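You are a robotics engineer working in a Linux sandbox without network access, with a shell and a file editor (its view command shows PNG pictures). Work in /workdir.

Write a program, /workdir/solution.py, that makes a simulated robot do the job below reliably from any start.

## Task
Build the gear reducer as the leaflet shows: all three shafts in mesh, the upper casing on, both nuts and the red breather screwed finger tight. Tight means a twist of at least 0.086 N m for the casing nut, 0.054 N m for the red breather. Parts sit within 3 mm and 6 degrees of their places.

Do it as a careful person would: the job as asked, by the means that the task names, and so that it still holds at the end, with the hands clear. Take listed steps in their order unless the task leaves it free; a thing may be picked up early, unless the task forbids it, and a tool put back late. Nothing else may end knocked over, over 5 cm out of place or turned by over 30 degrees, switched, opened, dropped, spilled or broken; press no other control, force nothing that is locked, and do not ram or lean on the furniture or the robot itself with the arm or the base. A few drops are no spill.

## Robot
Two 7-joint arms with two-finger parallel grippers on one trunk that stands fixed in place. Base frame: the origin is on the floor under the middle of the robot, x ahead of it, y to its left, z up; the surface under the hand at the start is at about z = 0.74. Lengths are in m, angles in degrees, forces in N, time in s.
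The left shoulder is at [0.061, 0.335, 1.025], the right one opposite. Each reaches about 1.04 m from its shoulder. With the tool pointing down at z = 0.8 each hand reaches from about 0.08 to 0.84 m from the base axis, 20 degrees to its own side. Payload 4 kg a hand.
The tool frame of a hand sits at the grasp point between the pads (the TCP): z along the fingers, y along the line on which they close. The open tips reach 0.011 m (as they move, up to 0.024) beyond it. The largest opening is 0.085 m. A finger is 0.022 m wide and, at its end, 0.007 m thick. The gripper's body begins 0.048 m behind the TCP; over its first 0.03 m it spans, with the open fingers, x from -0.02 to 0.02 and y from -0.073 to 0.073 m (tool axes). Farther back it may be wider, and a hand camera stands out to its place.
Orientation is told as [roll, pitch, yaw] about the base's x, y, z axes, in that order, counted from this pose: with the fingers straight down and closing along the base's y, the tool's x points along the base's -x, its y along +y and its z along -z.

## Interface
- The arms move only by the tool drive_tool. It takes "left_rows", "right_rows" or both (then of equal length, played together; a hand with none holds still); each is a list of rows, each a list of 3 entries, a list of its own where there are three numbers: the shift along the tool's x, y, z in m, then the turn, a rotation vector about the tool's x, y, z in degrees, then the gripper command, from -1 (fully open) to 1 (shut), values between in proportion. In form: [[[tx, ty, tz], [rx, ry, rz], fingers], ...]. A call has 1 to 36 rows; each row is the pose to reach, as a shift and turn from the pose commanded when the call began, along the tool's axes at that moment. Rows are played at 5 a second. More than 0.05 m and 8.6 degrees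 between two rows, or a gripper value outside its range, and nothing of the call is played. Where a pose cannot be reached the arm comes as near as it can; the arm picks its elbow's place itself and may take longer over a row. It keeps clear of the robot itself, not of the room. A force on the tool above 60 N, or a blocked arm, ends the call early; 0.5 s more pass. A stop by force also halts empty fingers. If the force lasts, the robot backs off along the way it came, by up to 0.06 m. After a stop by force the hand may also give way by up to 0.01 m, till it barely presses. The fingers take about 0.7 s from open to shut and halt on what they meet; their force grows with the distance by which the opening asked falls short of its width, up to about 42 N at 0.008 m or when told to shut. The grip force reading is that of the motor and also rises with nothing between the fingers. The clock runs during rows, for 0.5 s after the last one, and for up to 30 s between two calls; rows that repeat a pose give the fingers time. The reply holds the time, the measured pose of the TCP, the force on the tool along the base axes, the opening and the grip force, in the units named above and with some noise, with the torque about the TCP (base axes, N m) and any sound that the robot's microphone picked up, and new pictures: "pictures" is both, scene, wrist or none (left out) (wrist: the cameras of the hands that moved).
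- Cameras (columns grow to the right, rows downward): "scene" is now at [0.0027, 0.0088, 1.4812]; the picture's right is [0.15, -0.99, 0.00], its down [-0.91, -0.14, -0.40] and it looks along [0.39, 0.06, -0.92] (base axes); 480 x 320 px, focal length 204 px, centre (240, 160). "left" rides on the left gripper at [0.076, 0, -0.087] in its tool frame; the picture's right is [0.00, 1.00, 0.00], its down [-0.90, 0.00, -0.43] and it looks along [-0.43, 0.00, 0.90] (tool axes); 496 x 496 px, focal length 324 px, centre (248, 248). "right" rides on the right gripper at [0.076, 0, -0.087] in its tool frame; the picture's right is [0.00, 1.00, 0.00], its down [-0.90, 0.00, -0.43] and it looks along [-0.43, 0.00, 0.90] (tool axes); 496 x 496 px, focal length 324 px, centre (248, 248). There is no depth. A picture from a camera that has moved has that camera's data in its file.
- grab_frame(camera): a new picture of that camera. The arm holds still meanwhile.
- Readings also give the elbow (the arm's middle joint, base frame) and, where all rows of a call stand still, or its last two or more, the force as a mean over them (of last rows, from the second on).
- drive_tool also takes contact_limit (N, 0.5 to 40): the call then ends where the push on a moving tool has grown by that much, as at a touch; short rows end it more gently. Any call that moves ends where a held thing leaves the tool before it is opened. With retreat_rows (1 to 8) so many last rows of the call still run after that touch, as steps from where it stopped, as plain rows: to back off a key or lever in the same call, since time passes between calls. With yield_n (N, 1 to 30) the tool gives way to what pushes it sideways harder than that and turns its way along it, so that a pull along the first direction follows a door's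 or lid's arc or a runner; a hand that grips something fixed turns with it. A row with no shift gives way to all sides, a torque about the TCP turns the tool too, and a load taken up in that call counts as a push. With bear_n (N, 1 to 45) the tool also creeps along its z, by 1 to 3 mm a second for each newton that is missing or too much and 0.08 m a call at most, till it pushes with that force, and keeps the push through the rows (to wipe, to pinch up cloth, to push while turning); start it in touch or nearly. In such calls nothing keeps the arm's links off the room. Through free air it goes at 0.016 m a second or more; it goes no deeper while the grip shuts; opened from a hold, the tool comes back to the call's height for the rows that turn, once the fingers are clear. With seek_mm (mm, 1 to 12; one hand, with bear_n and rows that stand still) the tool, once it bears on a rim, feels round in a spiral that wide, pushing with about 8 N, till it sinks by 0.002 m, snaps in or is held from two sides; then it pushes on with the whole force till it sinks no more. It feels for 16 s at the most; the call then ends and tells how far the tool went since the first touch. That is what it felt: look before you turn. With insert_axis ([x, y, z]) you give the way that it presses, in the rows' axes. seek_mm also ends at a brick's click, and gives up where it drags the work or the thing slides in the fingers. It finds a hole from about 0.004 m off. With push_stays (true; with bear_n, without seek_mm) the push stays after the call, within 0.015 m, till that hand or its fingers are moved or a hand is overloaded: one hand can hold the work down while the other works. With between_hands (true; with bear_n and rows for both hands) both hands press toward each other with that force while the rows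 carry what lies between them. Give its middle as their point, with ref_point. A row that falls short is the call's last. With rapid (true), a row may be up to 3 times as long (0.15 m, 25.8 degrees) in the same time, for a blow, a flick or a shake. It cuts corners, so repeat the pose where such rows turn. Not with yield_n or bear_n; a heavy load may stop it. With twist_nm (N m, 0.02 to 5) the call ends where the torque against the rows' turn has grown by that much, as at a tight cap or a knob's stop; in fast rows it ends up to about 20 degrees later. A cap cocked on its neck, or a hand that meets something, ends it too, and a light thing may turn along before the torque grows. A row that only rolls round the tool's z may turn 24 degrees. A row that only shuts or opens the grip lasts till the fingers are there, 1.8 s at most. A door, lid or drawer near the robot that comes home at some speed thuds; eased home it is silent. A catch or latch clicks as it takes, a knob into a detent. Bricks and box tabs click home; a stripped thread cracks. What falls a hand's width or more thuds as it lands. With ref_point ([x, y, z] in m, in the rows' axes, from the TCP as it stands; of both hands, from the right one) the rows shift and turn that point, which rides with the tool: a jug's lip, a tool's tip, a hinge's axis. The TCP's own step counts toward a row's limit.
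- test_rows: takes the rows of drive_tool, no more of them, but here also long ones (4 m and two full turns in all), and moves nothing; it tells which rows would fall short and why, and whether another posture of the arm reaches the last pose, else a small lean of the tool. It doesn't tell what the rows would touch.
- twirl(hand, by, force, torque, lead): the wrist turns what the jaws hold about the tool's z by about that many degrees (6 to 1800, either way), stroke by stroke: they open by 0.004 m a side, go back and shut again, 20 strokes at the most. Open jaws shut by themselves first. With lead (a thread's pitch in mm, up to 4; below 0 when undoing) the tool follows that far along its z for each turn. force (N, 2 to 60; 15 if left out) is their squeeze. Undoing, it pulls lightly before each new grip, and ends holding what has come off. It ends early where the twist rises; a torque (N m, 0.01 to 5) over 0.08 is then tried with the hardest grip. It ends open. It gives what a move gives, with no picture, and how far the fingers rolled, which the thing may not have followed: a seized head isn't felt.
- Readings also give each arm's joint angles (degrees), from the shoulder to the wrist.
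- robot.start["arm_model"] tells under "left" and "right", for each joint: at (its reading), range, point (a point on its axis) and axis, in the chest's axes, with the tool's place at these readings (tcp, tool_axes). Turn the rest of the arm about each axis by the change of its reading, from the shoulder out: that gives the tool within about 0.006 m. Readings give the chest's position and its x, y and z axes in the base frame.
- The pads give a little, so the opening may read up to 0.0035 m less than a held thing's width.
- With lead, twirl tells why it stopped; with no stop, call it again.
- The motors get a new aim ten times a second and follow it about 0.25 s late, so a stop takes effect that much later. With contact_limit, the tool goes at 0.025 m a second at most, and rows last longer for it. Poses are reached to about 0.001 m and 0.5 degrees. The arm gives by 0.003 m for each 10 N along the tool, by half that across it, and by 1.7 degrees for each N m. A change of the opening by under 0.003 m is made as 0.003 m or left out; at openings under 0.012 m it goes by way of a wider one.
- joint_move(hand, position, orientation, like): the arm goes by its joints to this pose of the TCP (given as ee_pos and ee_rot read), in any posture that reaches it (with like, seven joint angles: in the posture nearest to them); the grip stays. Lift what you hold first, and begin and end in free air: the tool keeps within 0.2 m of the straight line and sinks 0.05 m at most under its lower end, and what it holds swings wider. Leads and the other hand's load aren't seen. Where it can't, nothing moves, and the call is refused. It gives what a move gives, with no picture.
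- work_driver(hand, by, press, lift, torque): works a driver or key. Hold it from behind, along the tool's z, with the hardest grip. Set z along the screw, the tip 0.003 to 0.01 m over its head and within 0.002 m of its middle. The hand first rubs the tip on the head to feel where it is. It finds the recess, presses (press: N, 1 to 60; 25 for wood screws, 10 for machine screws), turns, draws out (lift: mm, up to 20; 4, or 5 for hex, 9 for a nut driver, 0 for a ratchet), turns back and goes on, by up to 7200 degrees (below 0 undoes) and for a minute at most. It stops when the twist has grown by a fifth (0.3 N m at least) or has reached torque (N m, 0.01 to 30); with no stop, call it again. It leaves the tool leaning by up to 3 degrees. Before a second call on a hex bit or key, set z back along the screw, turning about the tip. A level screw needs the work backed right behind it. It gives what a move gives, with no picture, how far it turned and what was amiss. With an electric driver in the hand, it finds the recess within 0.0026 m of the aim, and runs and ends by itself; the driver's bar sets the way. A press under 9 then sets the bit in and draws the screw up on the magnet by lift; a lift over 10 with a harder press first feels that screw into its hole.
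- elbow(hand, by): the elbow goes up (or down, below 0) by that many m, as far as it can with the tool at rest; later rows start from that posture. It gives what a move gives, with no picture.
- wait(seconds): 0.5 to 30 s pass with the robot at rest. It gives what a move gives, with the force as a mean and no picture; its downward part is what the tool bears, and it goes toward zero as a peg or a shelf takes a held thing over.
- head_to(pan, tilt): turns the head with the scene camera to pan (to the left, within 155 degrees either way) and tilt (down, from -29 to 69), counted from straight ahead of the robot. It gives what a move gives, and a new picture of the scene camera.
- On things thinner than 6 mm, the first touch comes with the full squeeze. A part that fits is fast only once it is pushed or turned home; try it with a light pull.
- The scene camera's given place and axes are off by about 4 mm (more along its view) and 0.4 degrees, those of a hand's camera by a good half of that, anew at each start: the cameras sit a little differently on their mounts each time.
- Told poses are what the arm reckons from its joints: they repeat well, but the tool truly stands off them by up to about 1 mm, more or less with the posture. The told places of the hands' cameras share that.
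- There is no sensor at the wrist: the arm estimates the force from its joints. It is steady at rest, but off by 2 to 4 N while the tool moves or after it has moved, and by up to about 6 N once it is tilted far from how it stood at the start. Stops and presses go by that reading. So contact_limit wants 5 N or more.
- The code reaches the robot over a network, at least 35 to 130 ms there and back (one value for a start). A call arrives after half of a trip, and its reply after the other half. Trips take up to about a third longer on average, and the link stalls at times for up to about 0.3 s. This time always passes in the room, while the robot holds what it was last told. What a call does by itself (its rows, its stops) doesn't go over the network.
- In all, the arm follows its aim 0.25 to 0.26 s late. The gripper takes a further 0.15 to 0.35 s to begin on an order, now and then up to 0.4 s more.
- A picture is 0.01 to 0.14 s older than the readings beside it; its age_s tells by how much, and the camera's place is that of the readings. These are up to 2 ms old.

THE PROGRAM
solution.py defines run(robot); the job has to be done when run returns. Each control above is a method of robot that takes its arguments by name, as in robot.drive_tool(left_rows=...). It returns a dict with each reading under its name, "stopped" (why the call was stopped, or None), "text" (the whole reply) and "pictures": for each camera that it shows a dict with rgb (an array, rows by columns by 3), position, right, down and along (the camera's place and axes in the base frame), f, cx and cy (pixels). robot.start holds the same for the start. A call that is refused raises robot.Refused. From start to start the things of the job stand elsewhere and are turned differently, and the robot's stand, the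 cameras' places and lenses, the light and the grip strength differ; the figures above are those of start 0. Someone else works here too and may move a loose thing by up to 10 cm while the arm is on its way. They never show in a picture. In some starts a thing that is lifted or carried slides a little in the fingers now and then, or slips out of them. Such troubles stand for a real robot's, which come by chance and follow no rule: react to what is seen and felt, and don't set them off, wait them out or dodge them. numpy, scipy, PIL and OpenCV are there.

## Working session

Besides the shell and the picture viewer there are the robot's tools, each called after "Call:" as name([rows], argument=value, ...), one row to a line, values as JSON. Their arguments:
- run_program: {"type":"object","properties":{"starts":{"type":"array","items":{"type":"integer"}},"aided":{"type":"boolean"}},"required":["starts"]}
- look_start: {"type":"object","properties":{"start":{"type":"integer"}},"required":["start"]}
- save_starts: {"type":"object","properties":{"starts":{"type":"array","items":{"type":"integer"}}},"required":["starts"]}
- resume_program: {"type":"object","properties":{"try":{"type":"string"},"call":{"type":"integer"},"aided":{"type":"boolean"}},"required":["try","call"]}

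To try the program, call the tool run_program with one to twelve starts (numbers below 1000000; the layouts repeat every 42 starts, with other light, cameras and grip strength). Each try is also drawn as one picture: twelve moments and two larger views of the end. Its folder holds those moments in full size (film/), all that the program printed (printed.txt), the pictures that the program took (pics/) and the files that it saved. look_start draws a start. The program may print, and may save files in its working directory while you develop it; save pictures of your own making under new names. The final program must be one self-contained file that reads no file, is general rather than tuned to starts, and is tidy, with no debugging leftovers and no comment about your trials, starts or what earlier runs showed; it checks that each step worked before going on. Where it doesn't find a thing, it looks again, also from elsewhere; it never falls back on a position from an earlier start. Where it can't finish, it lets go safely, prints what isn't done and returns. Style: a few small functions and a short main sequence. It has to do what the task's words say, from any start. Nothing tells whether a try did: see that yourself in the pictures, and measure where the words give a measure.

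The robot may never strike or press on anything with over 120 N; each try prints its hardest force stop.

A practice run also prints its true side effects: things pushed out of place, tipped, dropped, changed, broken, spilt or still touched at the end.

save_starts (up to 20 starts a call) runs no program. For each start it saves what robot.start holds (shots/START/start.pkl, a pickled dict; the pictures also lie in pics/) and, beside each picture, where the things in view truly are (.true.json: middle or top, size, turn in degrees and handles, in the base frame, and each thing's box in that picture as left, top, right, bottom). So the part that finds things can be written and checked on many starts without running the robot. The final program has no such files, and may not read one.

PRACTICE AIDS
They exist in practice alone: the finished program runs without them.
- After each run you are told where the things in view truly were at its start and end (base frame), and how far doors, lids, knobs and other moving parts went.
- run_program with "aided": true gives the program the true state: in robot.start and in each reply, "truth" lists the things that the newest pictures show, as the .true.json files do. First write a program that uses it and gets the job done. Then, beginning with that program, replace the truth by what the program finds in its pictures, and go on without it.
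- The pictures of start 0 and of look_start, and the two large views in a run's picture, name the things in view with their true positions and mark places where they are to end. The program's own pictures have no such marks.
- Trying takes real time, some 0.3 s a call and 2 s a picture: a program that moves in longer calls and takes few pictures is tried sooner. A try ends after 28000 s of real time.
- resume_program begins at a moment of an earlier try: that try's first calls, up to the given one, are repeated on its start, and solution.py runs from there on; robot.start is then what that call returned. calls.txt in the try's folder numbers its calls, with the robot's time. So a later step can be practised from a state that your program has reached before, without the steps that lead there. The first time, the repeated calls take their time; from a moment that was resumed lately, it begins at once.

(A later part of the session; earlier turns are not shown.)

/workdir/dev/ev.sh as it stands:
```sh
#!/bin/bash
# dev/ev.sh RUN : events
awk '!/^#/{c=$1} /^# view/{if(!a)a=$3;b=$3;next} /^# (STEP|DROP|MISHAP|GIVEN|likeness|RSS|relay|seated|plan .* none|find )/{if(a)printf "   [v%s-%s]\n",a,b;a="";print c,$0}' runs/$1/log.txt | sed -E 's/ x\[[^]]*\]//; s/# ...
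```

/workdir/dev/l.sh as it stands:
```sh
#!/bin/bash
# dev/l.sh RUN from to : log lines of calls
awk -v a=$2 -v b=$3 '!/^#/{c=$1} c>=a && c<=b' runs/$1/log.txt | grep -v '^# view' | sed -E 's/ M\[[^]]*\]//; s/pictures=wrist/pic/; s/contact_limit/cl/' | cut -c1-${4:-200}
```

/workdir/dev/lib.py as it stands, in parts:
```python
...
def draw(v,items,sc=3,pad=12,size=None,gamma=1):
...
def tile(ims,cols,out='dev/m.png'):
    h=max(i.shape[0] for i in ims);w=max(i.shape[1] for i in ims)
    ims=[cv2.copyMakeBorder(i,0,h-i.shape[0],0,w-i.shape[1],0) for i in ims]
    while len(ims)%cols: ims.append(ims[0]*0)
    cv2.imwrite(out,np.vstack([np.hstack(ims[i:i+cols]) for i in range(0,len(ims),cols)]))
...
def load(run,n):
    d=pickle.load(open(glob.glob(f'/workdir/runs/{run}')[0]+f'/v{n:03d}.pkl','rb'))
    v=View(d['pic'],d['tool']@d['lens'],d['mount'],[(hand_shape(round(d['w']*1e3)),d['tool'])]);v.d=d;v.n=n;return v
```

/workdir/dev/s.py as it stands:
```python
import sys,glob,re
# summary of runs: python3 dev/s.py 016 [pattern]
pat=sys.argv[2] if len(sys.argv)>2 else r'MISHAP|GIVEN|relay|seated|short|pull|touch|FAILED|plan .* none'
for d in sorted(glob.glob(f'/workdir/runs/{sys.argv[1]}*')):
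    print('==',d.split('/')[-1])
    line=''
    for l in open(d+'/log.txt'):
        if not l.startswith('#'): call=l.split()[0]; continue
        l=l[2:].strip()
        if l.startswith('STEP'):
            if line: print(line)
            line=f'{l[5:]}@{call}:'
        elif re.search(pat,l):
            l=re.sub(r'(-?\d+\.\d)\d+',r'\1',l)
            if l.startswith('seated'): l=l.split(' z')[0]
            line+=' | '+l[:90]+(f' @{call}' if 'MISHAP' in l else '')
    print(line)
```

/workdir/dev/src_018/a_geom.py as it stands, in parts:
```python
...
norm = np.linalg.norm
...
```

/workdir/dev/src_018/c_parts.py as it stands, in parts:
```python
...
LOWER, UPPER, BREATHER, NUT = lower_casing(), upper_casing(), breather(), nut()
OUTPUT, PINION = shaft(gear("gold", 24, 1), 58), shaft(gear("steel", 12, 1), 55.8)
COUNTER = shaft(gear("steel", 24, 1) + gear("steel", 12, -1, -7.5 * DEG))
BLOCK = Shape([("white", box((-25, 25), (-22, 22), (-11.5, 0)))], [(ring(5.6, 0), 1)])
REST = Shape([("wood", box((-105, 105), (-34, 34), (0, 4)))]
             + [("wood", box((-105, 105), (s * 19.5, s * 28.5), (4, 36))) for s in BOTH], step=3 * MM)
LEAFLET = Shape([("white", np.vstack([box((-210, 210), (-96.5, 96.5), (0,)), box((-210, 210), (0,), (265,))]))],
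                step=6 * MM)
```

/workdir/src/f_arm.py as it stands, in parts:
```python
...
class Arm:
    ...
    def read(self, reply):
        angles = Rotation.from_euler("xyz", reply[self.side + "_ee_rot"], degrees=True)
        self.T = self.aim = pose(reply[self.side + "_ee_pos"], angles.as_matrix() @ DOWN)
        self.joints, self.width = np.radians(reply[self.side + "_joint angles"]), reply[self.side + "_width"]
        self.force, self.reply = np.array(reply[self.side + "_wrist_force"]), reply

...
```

Call:
run_program(starts=[3,19,46,49,6,5], aided=true)

```text
start 3: the program ran to its end; ended at 1476 s after 763 calls; force stops 0; side effects: none; picture: runs/020_start3/film.png
truly, at the start (base frame, m): output shaft middle [0.595, 0.126, 0.762], turned -80.0 degrees; countershaft middle [0.291, 0.148, 0.772], turned 77.0 degrees; pinion shaft middle [0.408, 0.299, 0.782], turned -82.0 degrees; upper casing middle [0.282, -0.085, 0.764], turned -96.0 degrees; casing nut middle [0.485, -0.375, 0.745], turned 68.0 degrees; red breather middle [0.537, -0.07, 0.75], turned -92.0 degrees; shaft rest middle [0.433, 0.224, 0.758], turned -82.0 degrees; plug block middle [0.395, -0.38, 0.746], turned -90.0 degrees
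truly, at the end (base frame, m): upper casing middle [0.43, -0.058, 0.818], turned -90.0 degrees; plug block middle [0.395, -0.38, 0.746], turned -90.0 degrees
the left arm: stopped in row 8 (left hand): the held thing left the tool
the right arm: stopped in row 9 (right hand): the held thing left the tool
no way was found to take the casing nut
no way was found to take the casing nut
no way was found to take the casing nut
no way was found to take the casing nut
no way was found to take the casing nut
no way was found to take the casing nut
Not done: casing nut, red breather

start 19: the program ran to its end; ended at 1400 s after 584 calls; force stops 0; side effects: none; picture: runs/020_start19/film.png
truly, at the start (base frame, m): output shaft middle [0.473, 0.188, 0.762], turned -149.0 degrees; countershaft middle [0.716, 0.312, 0.772], turned -176.0 degrees; pinion shaft middle [0.608, 0.404, 0.782], turned -95.0 degrees; upper casing middle [0.73, -0.346, 0.764], turned 101.0 degrees; casing nut middle [0.618, -0.123, 0.745], turned -14.0 degrees; casing nut middle [0.489, -0.29, 0.745], turned 98.0 degrees; red breather middle [0.718, 0.06, 0.75], turned -77.0 degrees; shaft rest middle [0.614, 0.325, 0.758], turned -95.0 degrees; plug block middle [0.545, -0.28, 0.746], turned -90.0 degrees
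truly, at the end (base frame, m): upper casing middle [0.579, 0.042, 0.818], turned -90.0 degrees
the left arm: stopped in row 31 (left hand): the held thing left the tool
the left arm: stopped in row 10 (left hand): the held thing left the tool
The gear reducer is built.

start 46: the program ran to its end; ended at 1541 s after 625 calls; force stops 0; side effects: none; picture: runs/020_start46/film.png
truly, at the start (base frame, m): output shaft middle [0.279, -0.153, 0.762], turned 49.0 degrees; countershaft middle [0.601, 0.091, 0.772], turned 58.0 degrees; pinion shaft middle [0.399, 0.294, 0.782], turned -104.0 degrees; upper casing middle [0.549, -0.153, 0.764], turned 70.0 degrees; casing nut middle [0.334, -0.004, 0.745], turned 131.0 degrees; casing nut middle [0.404, -0.237, 0.745], turned 83.0 degrees; red breather middle [0.481, -0.378, 0.75], turned 78.0 degrees; shaft rest middle [0.393, 0.215, 0.758], turned -104.0 degrees; plug block middle [0.395, -0.38, 0.746], turned -90.0 degrees; leaflet middle [0.802, -0.168, 0.873], turned -82.0 degrees
truly, at the end (base frame, m): output shaft middle [0.444, -0.095, 0.794], turned -90.0 degrees; pinion shaft middle [0.416, -0.005, 0.794], turned -90.0 degrees; upper casing middle [0.43, -0.058, 0.818], turned -90.0 degrees; casing nut middle [0.43, 0.042, 0.821], turned -99.0 degrees; casing nut middle [0.43, -0.158, 0.821], turned -150.0 degrees; plug block middle [0.395, -0.38, 0.746], turned -90.0 degrees
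the left arm: stopped in row 17 (left hand): the held thing left the tool
the right arm: stopped in row 3 (right hand): the held thing left the tool
the left arm: stopped in row 4 (left hand): the held thing left the tool
The gear reducer is built.

start 49: the program ran to its end; ended at 1383 s after 552 calls; force stops 0; side effects: none; picture: runs/020_start49/film.png
truly, at the start (base frame, m): output shaft middle [0.616, 0.028, 0.762], turned 102.0 degrees; countershaft middle [0.62, 0.153, 0.772], turned -61.0 degrees; pinion shaft middle [0.38, 0.437, 0.782], turned -90.0 degrees; upper casing middle [0.601, -0.238, 0.764], turned -111.0 degrees; casing nut middle [0.329, 0.067, 0.745], turned 159.0 degrees; casing nut middle [0.346, -0.076, 0.745], turned 161.0 degrees; red breather middle [0.361, -0.189, 0.75], turned -94.0 degrees; plug block middle [0.445, -0.28, 0.746], turned -90.0 degrees; shaft rest middle [0.393, 0.359, 0.758], turned -90.0 degrees
truly, at the end (base frame, m): upper casing middle [0.481, 0.042, 0.818], turned -90.0 degrees; red breather middle [0.481, 0.028, 0.848], turned -52.0 degrees; shaft rest middle [0.393, 0.359, 0.758], turned -90.0 degrees; plug block middle [0.445, -0.283, 0.746], turned -90.0 degrees
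the countershaft is not where it was
the left arm: it fell short
The gear reducer is built.

start 6: the program ran to its end; ended at 1730 s after 783 calls; force stops 0; side effects: none; picture: runs/020_start6/film.png
truly, at the start (base frame, m): output shaft middle [0.667, 0.137, 0.762], turned 30.0 degrees; countershaft middle [0.425, 0.14, 0.772], turned 154.0 degrees; pinion shaft middle [0.608, 0.462, 0.782], turned -56.0 degrees; upper casing middle [0.747, -0.238, 0.764], turned -131.0 degrees; casing nut middle [0.431, -0.248, 0.745], turned 65.0 degrees; casing nut middle [0.705, -0.084, 0.745], turned -139.0 degrees; red breather middle [0.638, -0.082, 0.75], turned -160.0 degrees; plug block middle [0.545, -0.23, 0.746], turned -90.0 degrees; shaft rest middle [0.663, 0.406, 0.758], turned -56.0 degrees
truly, at the end (base frame, m): upper casing middle [0.58, 0.091, 0.818], turned -90.0 degrees; shaft rest middle [0.663, 0.406, 0.758], turned -56.0 degrees
the left arm: stopped in row 4 (left hand): the held thing left the tool
the left arm: stopped in row 5 (left hand): the held thing left the tool
the countershaft is not where it was
the left arm: stopped in row 23 (left hand): the held thing left the tool
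the right arm: stopped in row 9 (right hand): the held thing left the tool
The gear reducer is built.

start 5: the program ran to its end; ended at 1765 s after 1086 calls; force stops 0; side effects: none; picture: runs/020_start5/film.png
truly, at the start (base frame, m): output shaft middle [0.368, 0.117, 0.762], turned 112.0 degrees; countershaft middle [0.391, -0.035, 0.772], turned -165.0 degrees; pinion shaft middle [0.663, 0.189, 0.782], turned -100.0 degrees; upper casing middle [0.673, -0.274, 0.764], turned 70.0 degrees; casing nut middle [0.378, -0.512, 0.745], turned 19.0 degrees; red breather middle [0.559, -0.306, 0.75], turned -135.0 degrees; plug block middle [0.495, -0.43, 0.746], turned -90.0 degrees; shaft rest middle [0.663, 0.109, 0.758], turned -100.0 degrees; leaflet middle [0.882, -0.059, 0.873], turned -84.0 degrees
truly, at the end (base frame, m): upper casing middle [0.529, -0.108, 0.818], turned -90.0 degrees; plug block middle [0.495, -0.433, 0.746], turned -90.0 degrees
the output shaft is not in its seat
the red breather would not go down into its place
no way was found to take the red breather
no way was found to take the red breather
no way was found to take the red breather
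no way was found to take the red breather
no way was found to take the red breather
no way was found to take the red breather
Not done: red breather
```

```bash
cd /workdir; python3 dev/s.py 020 | cut -c1-330
```

```text
== 020_start19
1 lower casing@0:
2 output shaft@96: | test left hand would fall short: row 11, 12 (row 11: joint 7 at its end (1 is at the shoul | short 0.2 | seated [-0.1, 0.0, 0.3]
3 countershaft@125: | test left hand would fall short: row 10, 11 (row 10: joint 7 at its end (1 is at the shoul | test left hand would fall short: row 10, 11 (row 10: joint 7 at its end (1 is at the shoul | short 0.4 | seated [0.3, -0.3, 0.2] | seated [-0.2, 0.1, -0.1]
4 pinion shaft@156: | test left hand would fall short: row 12, 13 (row 12: joint 7 at its end (1 is at the shoul | short 0.3 | seated [0.4, 0.5, 0.1] | seated [-0.1, -0.8, -0.3] | seated [-0.1, -0.3, -0.4]
5 upper casing@185: | short 0.1 | seated [0.6, -0.4, 0.1]
6 casing nut@217: | touch -1.2 | pull 6.0 | seated [-0.1, 0.9, -0.3]
7 casing nut@263: | test right hand would fall short: row 7 (row 7: joint 6, 7 at its end (1 is at the shoulde | test right hand would fall short: row 25, 26, 27, 28, 29, 30, 31, 32, 33, 34, 35 (row 25:  | test right hand would fall short: row 14, 15, 16, 17, 18, 19 (row 14: joint 7 at its end ( | test right hand would fall shor
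8 red breather@320: | plan red breather none | carry FAILED the left arm: stopped in row 31 (left hand): the held thing left the tool | relay FAILED the left arm: stopped in row 31 (left hand): the held thing left the tool | MISHAP the left arm: stopped in row 31 (left hand): the held thing left the tool @345
9 red breather@345: | test left hand would fall short: row 15, 16, 17, 18, 19, 20 (row 15: joint 7 at its end (1 | test left hand would fall short: row 16, 17, 18, 19, 20, 21 (row 16: joint 7 at its end (1 | test left hand would fall short: row 30, 31, 32, 33, 34 (row 30: joint 4 at its end (1 is  | test left hand would fall sho
10 red breather@437: | test right hand would fall short: row 28, 29, 30, 31 (row 28: joint 6, 7 at its end (1 is  | test right hand would fall short: row 15, 16, 17, 18, 19 (row 15: joint 6, 7 at its end (1 | test right hand would fall short: row 14, 15, 16, 17, 18, 19 (row 14: joint 6, 7 at its en | test right hand would fall s
== 020_start3
1 lower casing@0:
2 output shaft@95: | carry FAILED the left arm: stopped in row 8 (left hand): the held thing left the tool | MISHAP the left arm: stopped in row 8 (left hand): the held thing left the tool @112
3 output shaft@112: | short 0.3 | seated [-0.1, -0.1, -0.1]
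4 countershaft@202: | short -0.1 | test right hand would fall short: row 8, 9 (row 8: joint 6, 7 at its end (1 is at the shou | test right hand would fall short: row 8, 9 (row 8: joint 6, 7 at its end (1 is at the shou | test right hand would fall short: row 8, 9 (row 8: joint 6, 7 at its end (1 is at the shou | seated [0.5, -0.
5 pinion shaft@236: | short -0.0 | seated [0.6, -0.3, -0.3] | seated [-0.1, 0.3, 0.0] | seated [-0.3, 0.9, -0.1]
6 upper casing@266: | short 0.5 | seated [-0.0, 0.6, -0.1]
7 casing nut@297: | test right hand would fall short: row 7, 8, 14 (row 7: joint 6, 7 at its end (1 is at the  | test right hand would fall short: row 7, 8, 14 (row 7: joint 6, 7 at its end (1 is at the  | test right hand would fall short: row 7, 8, 14, 15 (row 7: joint 6, 7 at its end (1 is at  | test right hand would fall shor
8 casing nut@356: | plan casing nut none | carry FAILED the right arm: stopped in row 9 (right hand): the held thing left the tool | relay FAILED the right arm: stopped in row 9 (right hand): the held thing left the tool | MISHAP the right arm: stopped in row 9 (right hand): the held thing left the tool @373
9 casing nut@373: | plan casing nut none | relay FAILED no way was found to take the casing nut | MISHAP no way was found to take the casing nut @439
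10 casing nut@439: | plan casing nut none | relay FAILED no way was found to take the casing nut | MISHAP no way was found to take the casing nut @503
11 casing nut@503: | plan casing nut none | relay FAILED no way was found to take the casing nut | MISHAP no way was found to take the casing nut @567
12 casing nut@567: | plan casing nut none | relay FAILED no way was found to take the casing nut | MISHAP no way was found to take the casing nut @631
13 casing nut@631: | plan casing nut none | relay FAILED no way was found to take the casing nut | MISHAP no way was found to take the casing nut @695
14 casing nut@695: | plan casing nut none | relay FAILED no way was found to take the casing nut | MISHAP no way was found to take the casing nut @760
== 020_start46
1 lower casing@0:
2 output shaft@96: | short 0.1 | seated [0.2, -0.4, 0.2]
3 countershaft@125: | carry FAILED the left arm: stopped in row 17 (left hand): the held thing left the tool | MISHAP the left arm: stopped in row 17 (left hand): the held thing left the tool @144
4 countershaft@144: | short 3.5 | MISHAP the right arm: stopped in row 3 (right hand): the held thing left the tool @231
5 countershaft@231: | seated [0.2, -0.3, 0.6] | seated [-0.1, 0.3, 0.9]
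6 pinion shaft@297: | carry FAILED the left arm: stopped in row 4 (left hand): the held thing left the tool | MISHAP the left arm: stopped in row 4 (left hand): the held thing left the tool @315
7 pinion shaft@315: | short 0.1 | seated [0.5, -0.4, 0.6] | seated [0.2, 0.4, 0.9] | seated [0.1, 0.1, 0.3]
8 upper casing@405: | test right hand would fall short: row 9, 10 (row 9: joint 6, 7 at its end (1 is at the sho | short 0.0 | test right hand would fall short: row 8, 9 (row 8: joint 6, 7 at its end (1 is at the shou | test right hand would fall short: row 8, 9 (row 8: joint 6, 7 at its end (1 is at the shou | test right hand w
9 casing nut@438: | touch -0.5 | pull 6.0 | seated [0.0, 0.0, 0.7]
10 casing nut@487: | touch -0.6 | pull 6.0 | seated [0.1, -0.7, 0.2]
11 red breather@536: | test right hand would fall short: row 12, 13 (row 12: joint 6, 7 at its end (1 is at the s | test right hand would fall short: row 12, 13, 14 (row 12: joint 6, 7 at its end (1 is at t | short 0.5 | test right hand would fall short: row 13, 14, 15, 16, 17, 18, 19, 20 (row 13: joint 6, 7 a | test right hand 
== 020_start49
1 lower casing@0:
2 output shaft@95: | short 0.4 | test left hand would fall short: row 8, 9 (row 8: joint 6, 7 at its end (1 is at the shoul | test left hand would fall short: row 8, 9 (row 8: joint 6, 7 at its end (1 is at the shoul | test left hand would fall short: row 8, 9 (row 8: joint 7 at its end (1 is at the shoulder | seated [-0.3, -0.4
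3 countershaft@128: | MISHAP the countershaft is not where it was @134
4 countershaft@134: | short 0.2 | seated [0.3, -0.1, -0.1] | seated [0.0, -0.2, 0.7]
5 pinion shaft@222: | short 0.4 | seated [0.1, 0.7, -0.4] | seated [-0.2, -0.9, 0.8] | seated [-0.3, -0.0, -0.1]
6 upper casing@254: | test right hand would fall short: row 8, 9, 10, 11, 12, 13, 14 (row 8: joint 6, 7 at its e | short 0.3 | seated [0.4, 0.9, 0.2]
7 casing nut@284: | touch -0.7 | pull 6.0 | seated [-0.0, -0.6, -0.2]
8 casing nut@335: | test left hand would fall short: row 13, 14, 15, 16, 17, 18, 19, 20, 21 (row 13: joint 7 a | test left hand would fall short: row 14, 15, 16, 17, 18, 19, 20, 21 (row 14: joint 6, 7 at | test left hand would fall short: row 14, 15, 16, 17, 18, 19, 20, 21 (row 14: joint 7 at it | test left hand would fall short
9 red breather@393: | MISHAP the left arm: it fell short @415
10 red breather@415: | short 1.7 | touch -0.0 | pull 6.0 | seated [0.2, -0.2, 0.2]
== 020_start5
1 lower casing@0:
2 output shaft@96: | short 0.9 | seated [0.2, 0.9, 0.7]
3 countershaft@125: | test right hand would fall short: row 15, 16 (row 15: joint 7 at its end (1 is at the shou | short 0.5 | seated [0.0, 0.3, 1.1] | seated [0.1, -0.1, 0.5]
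4 pinion shaft@155: | test left hand would fall short: row 12, 13 (row 12: joint 7 at its end (1 is at the shoul | short 0.6 | seated [-0.7, 2.2, 0.4] | MISHAP the output shaft is not in its seat @185
5 output shaft@185: | seated [0.4, -0.1, 0.4] | seated [0.2, -0.1, 0.8]
6 pinion shaft@249: | seated [0.1, 0.5, 0.7] | seated [-0.2, -0.7, 0.3] | seated [0.3, 0.2, 0.2]
7 upper casing@255: | test right hand would fall short: row 8, 9, 10, 11 (row 8: joint 7 at its end (1 is at the | short 1.3 | seated [0.8, -0.1, 0.3]
8 casing nut@285: | plan casing nut none | relay casing nut [5.9s] | touch -0.7 | pull 6.0 | seated [-0.3, 0.5, -0.4]
9 casing nut@353: | test right hand would fall short: row 7, 8, 9, 14, 15 (row 7: joint 6, 7 at its end (1 is  | test right hand would fall short: row 7, 8, 9 (row 7: joint 6, 7 at its end (1 is at the s | test right hand would fall short: row 7, 8, 9, 14, 15 (row 7: joint 6, 7 at its end (1 is  | test right hand would fall shor
10 red breather@493: | plan red breather none | relay red breather [7.9s] | short 9.0 | short 10.0 | short 9.8 | short 10.2 | MISHAP the red breather would not go down into its place @557
11 red breather@557: | test right hand would fall short: row 13, 14 (row 13: joint 6, 7 at its end (1 is at the s | test right hand would fall short: row 13, 14 (row 13: joint 6, 7 at its end (1 is at the s | short 1.6 | test right hand would fall short: row 7, 8, 14, 15 (row 7: joint 6, 7 at its end (1 is at  | test right hand 
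12 red breather@659: | test right hand would fall short: row 7, 8, 14, 15 (row 7: joint 6, 7 at its end (1 is at  | test right hand would fall short: row 7, 8, 14, 15 (row 7: joint 6, 7 at its end (1 is at  | test right hand would fall short: row 7, 8 (row 7: joint 6, 7 at its end (1 is at the shou | test right hand would fall s
13 red breather@743: | test right hand would fall short: row 7, 8, 14, 15 (row 7: joint 6, 7 at its end (1 is at  | test right hand would fall short: row 7, 8, 14, 15 (row 7: joint 6, 7 at its end (1 is at  | test right hand would fall short: row 7, 8, 14, 15 (row 7: joint 6, 7 at its end (1 is at  | test right hand would fall s
14 red breather@827: | test right hand would fall short: row 7, 8, 13, 14 (row 7: joint 6, 7 at its end (1 is at  | test right hand would fall short: row 7, 8, 13, 14 (row 7: joint 6, 7 at its end (1 is at  | test right hand would fall short: row 7, 8 (row 7: joint 6, 7 at its end (1 is at the shou | test right hand would fall s
15 red breather@915: | test right hand would fall short: row 7, 8, 13, 14 (row 7: joint 6, 7 at its end (1 is at  | test right hand would fall short: row 7, 8 (row 7: joint 6, 7 at its end (1 is at the shou | test right hand would fall short: row 7, 8, 13, 14 (row 7: joint 6, 7 at its end (1 is at  | test right hand would fall s
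16 red breather@999: | plan red breather none | relay FAILED no way was found to take the red breather | MISHAP no way was found to take the red breather @1083
== 020_start6
1 lower casing@0:
2 output shaft@95: | MISHAP the left arm: stopped in row 4 (left hand): the held thing left the tool @109
3 output shaft@109: | carry FAILED the left arm: stopped in row 5 (left hand): the held thing left the tool | MISHAP the left arm: stopped in row 5 (left hand): the held thing left the tool @114
4 output shaft@114: | short 0.6 | seated [-0.1, -0.5, -0.1]
5 countershaft@201: | MISHAP the countershaft is not where it was @207
6 countershaft@207: | short 0.3 | seated [-0.1, 0.1, -0.3] | seated [-0.3, -0.0, -0.3]
7 pinion shaft@294: | short 1.5 | seated [0.3, 0.5, -0.2] | seated [-0.2, -0.2, -0.8] | seated [-0.2, 0.0, 0.9]
8 upper casing@322: | test right hand would fall short: row 7, 8, 9, 10, 11, 12, 13, 14, 15 (row 7: joint 7 at i | short 0.3 | seated [0.5, 0.1, -0.1]
9 casing nut@352: | test right hand would fall short: row 7, 8, 9, 11, 12, 13 (row 7: joint 7 at its end (1 is | test right hand would fall short: row 7, 8, 9, 11, 12, 13 (row 7: joint 7 at its end (1 is | test right hand would fall short: row 7, 8, 9, 11, 12, 13 (row 7: joint 7 at its end (1 is | test right hand would fall shor
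10 casing nut@420: | carry FAILED the left arm: stopped in row 23 (left hand): the held thing left the tool | MISHAP the left arm: stopped in row 23 (left hand): the held thing left the tool @438
11 casing nut@438: | test left hand would fall short: row 13, 14, 15, 16, 17, 18, 19, 20 (row 13: joint 7 at it | test left hand would fall short: row 13, 14, 15, 16, 17, 18, 19, 20 (row 13: joint 7 at it | test left hand would fall short: row 13, 14, 15, 16, 17, 18, 19, 20 (row 13: joint 7 at it | test left hand would fall shor
12 red breather@554: | plan red breather none | test right hand would fall short: row 25, 26, 27, 28, 29 (row 25: joint 7 at its end (1 is | test right hand would fall short: row 13, 14 (row 13: joint 6, 7 at its end (1 is at the s | test right hand would fall short: row 13, 14, 15, 16 (row 13: joint 7 at its end (1 is at  | tes
13 red breather@635: | test right hand would fall short: row 27, 28, 29, 30, 31, 32, 33, 34, 35 (row 27: the arm  | test right hand would fall short: row 27, 28 (row 27: joint 7 at its end (1 is at the shou | test right hand would fall short: row 27, 28, 29, 30, 31, 32, 33, 34, 35 (row 27: joint 7  | test right hand would fall s
```

```bash
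cd /workdir && sed -i "s/pat=sys.argv\[2\] if len(sys.argv)>2 else r'MISHAP|GIVEN|relay|seated|short|pull|touch|FAILED|plan .\* none'/pat=sys.argv[2] if len(sys.argv)>2 else r'^(MISHAP|GIVEN|relay .*s.$|seated|short|pull|touch|plan .* none)'/" dev/s.py && sed -i "s/        elif re.search(pat,l):/        elif l.startswith('test'): line+='t'\n        elif re.search(pat,l):/; s/            line+=' | '+l\[:90\]/            line+=' | '+l.replace('MISHAP','!!').replace('the held thing left the tool','SLIP').replace('stopped in ','')[:70]/" dev/s.py && python3 dev/s.py 020 | cut -c1-260; dev/ev.sh 020_start3 150 | sed -n '/STEP 8/,/STEP 10/p'; dev/l.sh 020_start3 362 373 200
```

```text
== 020_start19
1 lower casing@0:
2 output shaft@96:t | short 0.2 | seated [-0.1, 0.0, 0.3]
3 countershaft@125:tt | short 0.4 | seated [0.3, -0.3, 0.2] | seated [-0.2, 0.1, -0.1]
4 pinion shaft@156:t | short 0.3 | seated [0.4, 0.5, 0.1] | seated [-0.1, -0.8, -0.3] | seated [-0.1, -0.3, -0.4]
5 upper casing@185: | short 0.1 | seated [0.6, -0.4, 0.1]
6 casing nut@217: | touch -1.2 | pull 6.0 | seated [-0.1, 0.9, -0.3]
7 casing nut@263:tttttttttt | touch -0.5 | pull 6.0 | seated [-0.2, 1.0, 0.6]
8 red breather@320: | plan red breather none | !! the left arm: row 31 (left hand): SLIP @345
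9 red breather@345:ttttttttt | !! the left arm: row 10 (left hand): SLIP @437
10 red breather@437:ttttttttt | short 0.0 | touch -1.5 | pull 6.0 | seated [0.1, 0.4, 0.5]
== 020_start3
1 lower casing@0:
2 output shaft@95: | !! the left arm: row 8 (left hand): SLIP @112
3 output shaft@112: | short 0.3 | seated [-0.1, -0.1, -0.1]
4 countershaft@202: | short -0.1ttt | seated [0.5, -0.5, -0.3] | seated [-0.0, 0.5, 0.3]
5 pinion shaft@236: | short -0.0 | seated [0.6, -0.3, -0.3] | seated [-0.1, 0.3, 0.0] | seated [-0.3, 0.9, -0.1]
6 upper casing@266: | short 0.5 | seated [-0.0, 0.6, -0.1]
7 casing nut@297:ttttttttttt | touch -1.3 | pull 6.0 | seated [-0.2, -0.1, -0.7]
8 casing nut@356: | plan casing nut none | !! the right arm: row 9 (right hand): SLIP @373
9 casing nut@373: | plan casing nut none | !! no way was found to take the casing nut @439
10 casing nut@439: | plan casing nut none | !! no way was found to take the casing nut @503
11 casing nut@503: | plan casing nut none | !! no way was found to take the casing nut @567
12 casing nut@567: | plan casing nut none | !! no way was found to take the casing nut @631
13 casing nut@631: | plan casing nut none | !! no way was found to take the casing nut @695
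14 casing nut@695: | plan casing nut none | !! no way was found to take the casing nut @760
== 020_start46
1 lower casing@0:
2 output shaft@96: | short 0.1 | seated [0.2, -0.4, 0.2]
3 countershaft@125: | !! the left arm: row 17 (left hand): SLIP @144
4 countershaft@144: | short 3.5 | !! the right arm: row 3 (right hand): SLIP @231
5 countershaft@231: | seated [0.2, -0.3, 0.6] | seated [-0.1, 0.3, 0.9]
6 pinion shaft@297: | !! the left arm: row 4 (left hand): SLIP @315
7 pinion shaft@315: | short 0.1 | seated [0.5, -0.4, 0.6] | seated [0.2, 0.4, 0.9] | seated [0.1, 0.1, 0.3]
8 upper casing@405:t | short 0.0ttt | seated [0.6, 0.4, -0.4]
9 casing nut@438: | touch -0.5 | pull 6.0 | seated [0.0, 0.0, 0.7]
10 casing nut@487: | touch -0.6 | pull 6.0 | seated [0.1, -0.7, 0.2]
11 red breather@536:tt | short 0.5ttttttttt | touch -0.2 | pull 5.9 | seated [0.1, -0.2, 0.4]
== 020_start49
1 lower casing@0:
2 output shaft@95: | short 0.4ttt | seated [-0.3, -0.4, 0.0]
3 countershaft@128: | !! the countershaft is not where it was @134
4 countershaft@134: | short 0.2 | seated [0.3, -0.1, -0.1] | seated [0.0, -0.2, 0.7]
5 pinion shaft@222: | short 0.4 | seated [0.1, 0.7, -0.4] | seated [-0.2, -0.9, 0.8] | seated [-0.3, -0.0, -0.1]
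6 upper casing@254:t | short 0.3 | seated [0.4, 0.9, 0.2]
7 casing nut@284: | touch -0.7 | pull 6.0 | seated [-0.0, -0.6, -0.2]
8 casing nut@335:ttttttttt | touch -0.9 | pull 6.0 | seated [-0.6, -0.9, -0.7]
9 red breather@393: | !! the left arm: it fell short @415
10 red breather@415: | short 1.7 | touch -0.0 | pull 6.0 | seated [0.2, -0.2, 0.2]
== 020_start5
1 lower casing@0:
2 output shaft@96: | short 0.9 | seated [0.2, 0.9, 0.7]
3 countershaft@125:t | short 0.5 | seated [0.0, 0.3, 1.1] | seated [0.1, -0.1, 0.5]
4 pinion shaft@155:t | short 0.6 | seated [-0.7, 2.2, 0.4] | !! the output shaft is not in its seat @185
5 output shaft@185: | seated [0.4, -0.1, 0.4] | seated [0.2, -0.1, 0.8]
6 pinion shaft@249: | seated [0.1, 0.5, 0.7] | seated [-0.2, -0.7, 0.3] | seated [0.3, 0.2, 0.2]
7 upper casing@255:t | short 1.3 | seated [0.8, -0.1, 0.3]
8 casing nut@285: | plan casing nut none | relay casing nut [5.9s] | touch -0.7 | pull 6.0 | seated [-0.3, 0.5, -0.4]
9 casing nut@353:tttttttttttttttttttt | plan casing nut nonetttttttttttttttttttttttttt | relay casing nut [11.6s]tttttttttttttttttttttttt | touch -0.2 | pull 5.9 | seated [-0.1, 0.8, -0.4]
10 red breather@493: | plan red breather none | relay red breather [7.9s] | short 9.0 | short 10.0 | short 9.8 | short 10.2 | !! the red breather would not go down into its place @557
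11 red breather@557:tt | short 1.6tttttttttttttttttttt | plan red breather none | !! no way was found to take the red breather @659
12 red breather@659:tttttttttttttttttttt | plan red breather none | !! no way was found to take the red breather @743
13 red breather@743:tttttttttttttttttttt | plan red breather none | !! no way was found to take the red breather @827
14 red breather@827:tttttttttttttttttttt | plan red breather none | !! no way was found to take the red breather @915
15 red breather@915:tttttttttttttttttttt | plan red breather none | !! no way was found to take the red breather @999
16 red breather@999: | plan red breather none | !! no way was found to take the red breather @1083
== 020_start6
1 lower casing@0:
2 output shaft@95: | !! the left arm: row 4 (left hand): SLIP @109
3 output shaft@109: | !! the left arm: row 5 (left hand): SLIP @114
4 output shaft@114: | short 0.6 | seated [-0.1, -0.5, -0.1]
5 countershaft@201: | !! the countershaft is not where it was @207
6 countershaft@207: | short 0.3 | seated [-0.1, 0.1, -0.3] | seated [-0.3, -0.0, -0.3]
7 pinion shaft@294: | short 1.5 | seated [0.3, 0.5, -0.2] | seated [-0.2, -0.2, -0.8] | seated [-0.2, 0.0, 0.9]
8 upper casing@322:t | short 0.3 | seated [0.5, 0.1, -0.1]
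9 casing nut@352:tttttttttttttttttttt | touch -0.7 | pull 6.0 | seated [-0.2, 0.2, -0.3]
10 casing nut@420: | !! the left arm: row 23 (left hand): SLIP @438
11 casing nut@438:ttttttttt | touch -0.8 | pull 5.9 | seated [-0.5, -0.6, 0.2]
12 red breather@554: | plan red breather nonettttttttt | relay red breather [9.3s] | short 0.8tttt | !! the right arm: row 9 (right hand): SLIP @635
13 red breather@635:ttttttttt | short 1.2tt | touch -0.0 | pull 6.0 | seated [-0.0, -0.0, 0.6]
356 STEP 8 casing nut
   [v88-89]
362 plan casing nut none
   [v90-91]
373 relay FAILED the right arm: stopped in row 9 (right hand): the held thing left the tool
373 MISHAP the right arm: stopped in row 9 (right hand): the held thing left the tool
373 STEP 9 casing nut
   [v92-109]
433 likeness casing nut [0.25, 0.0]
433 find casing nut [381.6, -326.2, 749.4] z[-0.951, -0.203, -0.235] [13.1s]
   [v110-111]
439 plan casing nut none
439 relay FAILED no way was found to take the casing nut
439 MISHAP no way was found to take the casing nut
439 STEP 10 casing nut
362 765.7 r D 1 pic p[288.0 -361.3 857.1] r[-7.6 6.5 -90.7] F[0.6 -0.6 -0.8] w85.3 g0.1 q[-14.0 16.0 0.0 133.0 -7.0 40.0 110.0]   
# settle casing nut v[88, 89] [272.3, -368.3, 744.8] z[-0.0, -0.0, 1.0] x[0.841, 0.541, 0.0] moved [0.2, -0.6, -0.0] s[0.58, 0.48]
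# plan casing nut none
# plan casing nut right grip [277.3, -370.9, 766.0] z[-0.23, 0.119, -0.966] x[0.859, -0.443, -0.259] to [480.0, -285.7, 766.0] z[-0.0, 0.259, -0.966] x[-0.0, -0.966, -0.259]
364 775.0 r D 19 p[288.0 -376.0 809.1] r[-0.1 -15.1 152.6] F[0.6 -1.0 1.5] w85.3 g0.1 q[6.0 29.0 30.0 132.0 -24.0 41.0 15.0]   
365 775.7 r D 1 pic p[288.1 -376.0 809.3] r[-0.1 -15.0 152.7] F[0.5 -1.0 1.5] w85.3 g0.1 q[6.0 29.0 30.0 132.0 -24.0 41.0 15.0]   
# reach_for NUT v[90] [272.0, -368.0, 745.1] z[0.003, 0.004, 1.0] x[0.844, 0.537, -0.005] moved [-0.2, 0.3, 0.3] [-0.2, 0.2, -0.2] s[0.58]
366 777.5 r D 3 p[288.1 -376.0 809.3] r[-0.1 -15.0 152.7] F[0.5 -1.0 1.5] w27.7 g0.1 q[6.0 29.0 30.0 132.0 -24.0 41.0 15.0]   
367 778.5 r D 2 p[282.1 -372.8 784.8] r[0.5 -15.1 152.5] F[0.5 -1.3 0.0] w27.7 g0.0 q[5.0 33.0 27.0 134.0 -28.0 35.0 18.0]   
368 780.4 r D 7 cl=10 p[277.1 -370.6 766.3] r[0.5 -15.1 152.5] F[-0.2 -0.7 1.1] w27.7 g0.1 q[3.0 36.0 24.0 135.0 -31.0 31.0 20.0]   
369 782.2 r D 3 p[277.0 -370.6 766.4] r[0.5 -15.1 152.5] F[-0.3 -0.6 1.2] w16.9 g29.0 q[3.0 36.0 24.0 135.0 -31.0 31.0 20.0]   
370 783.5 r D 4 p[277.0 -371.0 780.5] r[0.5 -15.0 152.6] F[-0.9 -1.5 -0.4] w16.9 g28.6 q[4.0 33.0 26.0 135.0 -28.0 34.0 18.0]   
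371 784.3 r D 1 pic p[276.8 -370.9 780.4] r[0.5 -15.1 152.5] F[-0.9 -1.5 -0.4] w16.9 g28.4 q[4.0 33.0 26.0 135.0 -28.0 34.0 18.0]   
# check_load NUT v[91] [271.4, -368.2, 759.2] z[-0.004, 0.01, 1.0] x[0.848, 0.53, -0.001] moved [-0.5, 0.1, 0.1] [-0.3, -0.4, -0.5] s[0.59]
373 787.5 r D 15 p[409.2 -316.2 781.3] r[0.0 -13.6 112.3] F[0.1 0.0 0.3] w0.0 g23.4 q[14.0 39.0 31.0 120.0 -45.0 44.0 -17.0] STOP stopped in row 9 (right hand): the held thing left the tool; the comma
# carry FAILED the right arm: stopped in row 9 (right hand): the held thing left the tool
# relay FAILED the right arm: stopped in row 9 (right hand): the held thing left the tool
# MISHAP the right arm: stopped in row 9 (right hand): the held thing left the tool
# ENDED 8 call 373 cpu 6
# STEP 9 casing nut
```

```bash
cd /workdir && dev/l.sh 020_start3 433 439 200; cat > dev/t6.py <<'EOF'
import sys
exec(open('/workdir/dev/lib.py').read())
# t6 run partindex views...
ims=[]
shapes=[LEAFLET,LOWER,UPPER,REST,BLOCK,OUTPUT,PINION,COUNTER,BREATHER,NUT,NUT]
k=int(sys.argv[2])
for n in map(int,sys.argv[3:]):
    v=load(sys.argv[1],n)
    T=v.d['tool']@v.d['load'][1] if v.d['load'] else v.d['parts'][k]
    print(n,[(t['name'],t['centre']) for t in v.d['truth'] if norm(np.array(t['centre'])-T[:3,3])<0.08])
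    try: ims.append(draw(v,[(shapes[k],T)],size=400,pad=40))
    except Exception as e: print(e)
tile(ims,3)
EOF
python3 dev/t6.py 020_start3 10 110 111 130 131
```

```text
433 863.9 r D 1 pic p[619.1 -560.8 949.3] r[0.2 24.8 -135.1] F[-0.3 -1.5 0.2] w85.0 g0.1 q[-41.0 41.0 -13.0 70.0 -17.0 64.0 84.0]   
# still shaft rest 0.61
# still plug block 0.66
# still red breather 0.51
# still casing nut 0.0
# likeness casing nut [0.25, 0.0]
# find casing nut [381.6, -326.2, 749.4] z[-0.951, -0.203, -0.235] x[0.289, -0.305, -0.907] [13.1s]
435 881.2 r D 13 p[381.1 -375.2 852.5] r[0.0 35.1 -90.0] F[0.3 -0.3 0.6] w85.0 g0.2 q[-57.0 38.0 -31.0 115.0 -16.0 50.0 130.0]   
436 882.0 r D 1 pic p[381.3 -375.2 852.7] r[0.0 35.1 -90.0] F[0.3 -0.4 0.6] w85.0 g0.1 q[-57.0 38.0 -31.0 115.0 -16.0 50.0 130.0]   
438 884.2 r D 7 p[381.0 -324.3 844.5] r[0.1 4.9 -90.0] F[-0.4 -0.8 0.6] w85.0 g0.0 q[-15.0 22.0 -14.0 126.0 0.0 33.0 92.0]   
439 884.9 r D 1 pic p[381.0 -324.4 844.4] r[0.1 4.9 -90.0] F[-0.4 -0.7 0.7] w85.0 g0.1 q[-15.0 22.0 -14.0 126.0 0.0 33.0 92.0]   
# settle casing nut v[110, 111] [380.6, -330.3, 749.5] z[-0.978, -0.207, 0.031] x[0.136, -0.742, -0.657] moved [-0.9, -4.1, -0.0] s[0.44, 0.44]
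# plan casing nut none
# relay FAILED no way was found to take the casing nut
# MISHAP no way was found to take the casing nut
# ENDED 9 call 439 cpu 63
# STEP 10 casing nut
110 [('casing nut', [0.38, -0.328, 0.748]), ('plug block', [0.395, -0.38, 0.746])]
111 [('casing nut', [0.38, -0.328, 0.748]), ('plug block', [0.395, -0.38, 0.746])]
130 [('casing nut', [0.38, -0.328, 0.748]), ('plug block', [0.395, -0.38, 0.746])]
131 [('casing nut', [0.38, -0.328, 0.748]), ('plug block', [0.395, -0.38, 0.746])]
```

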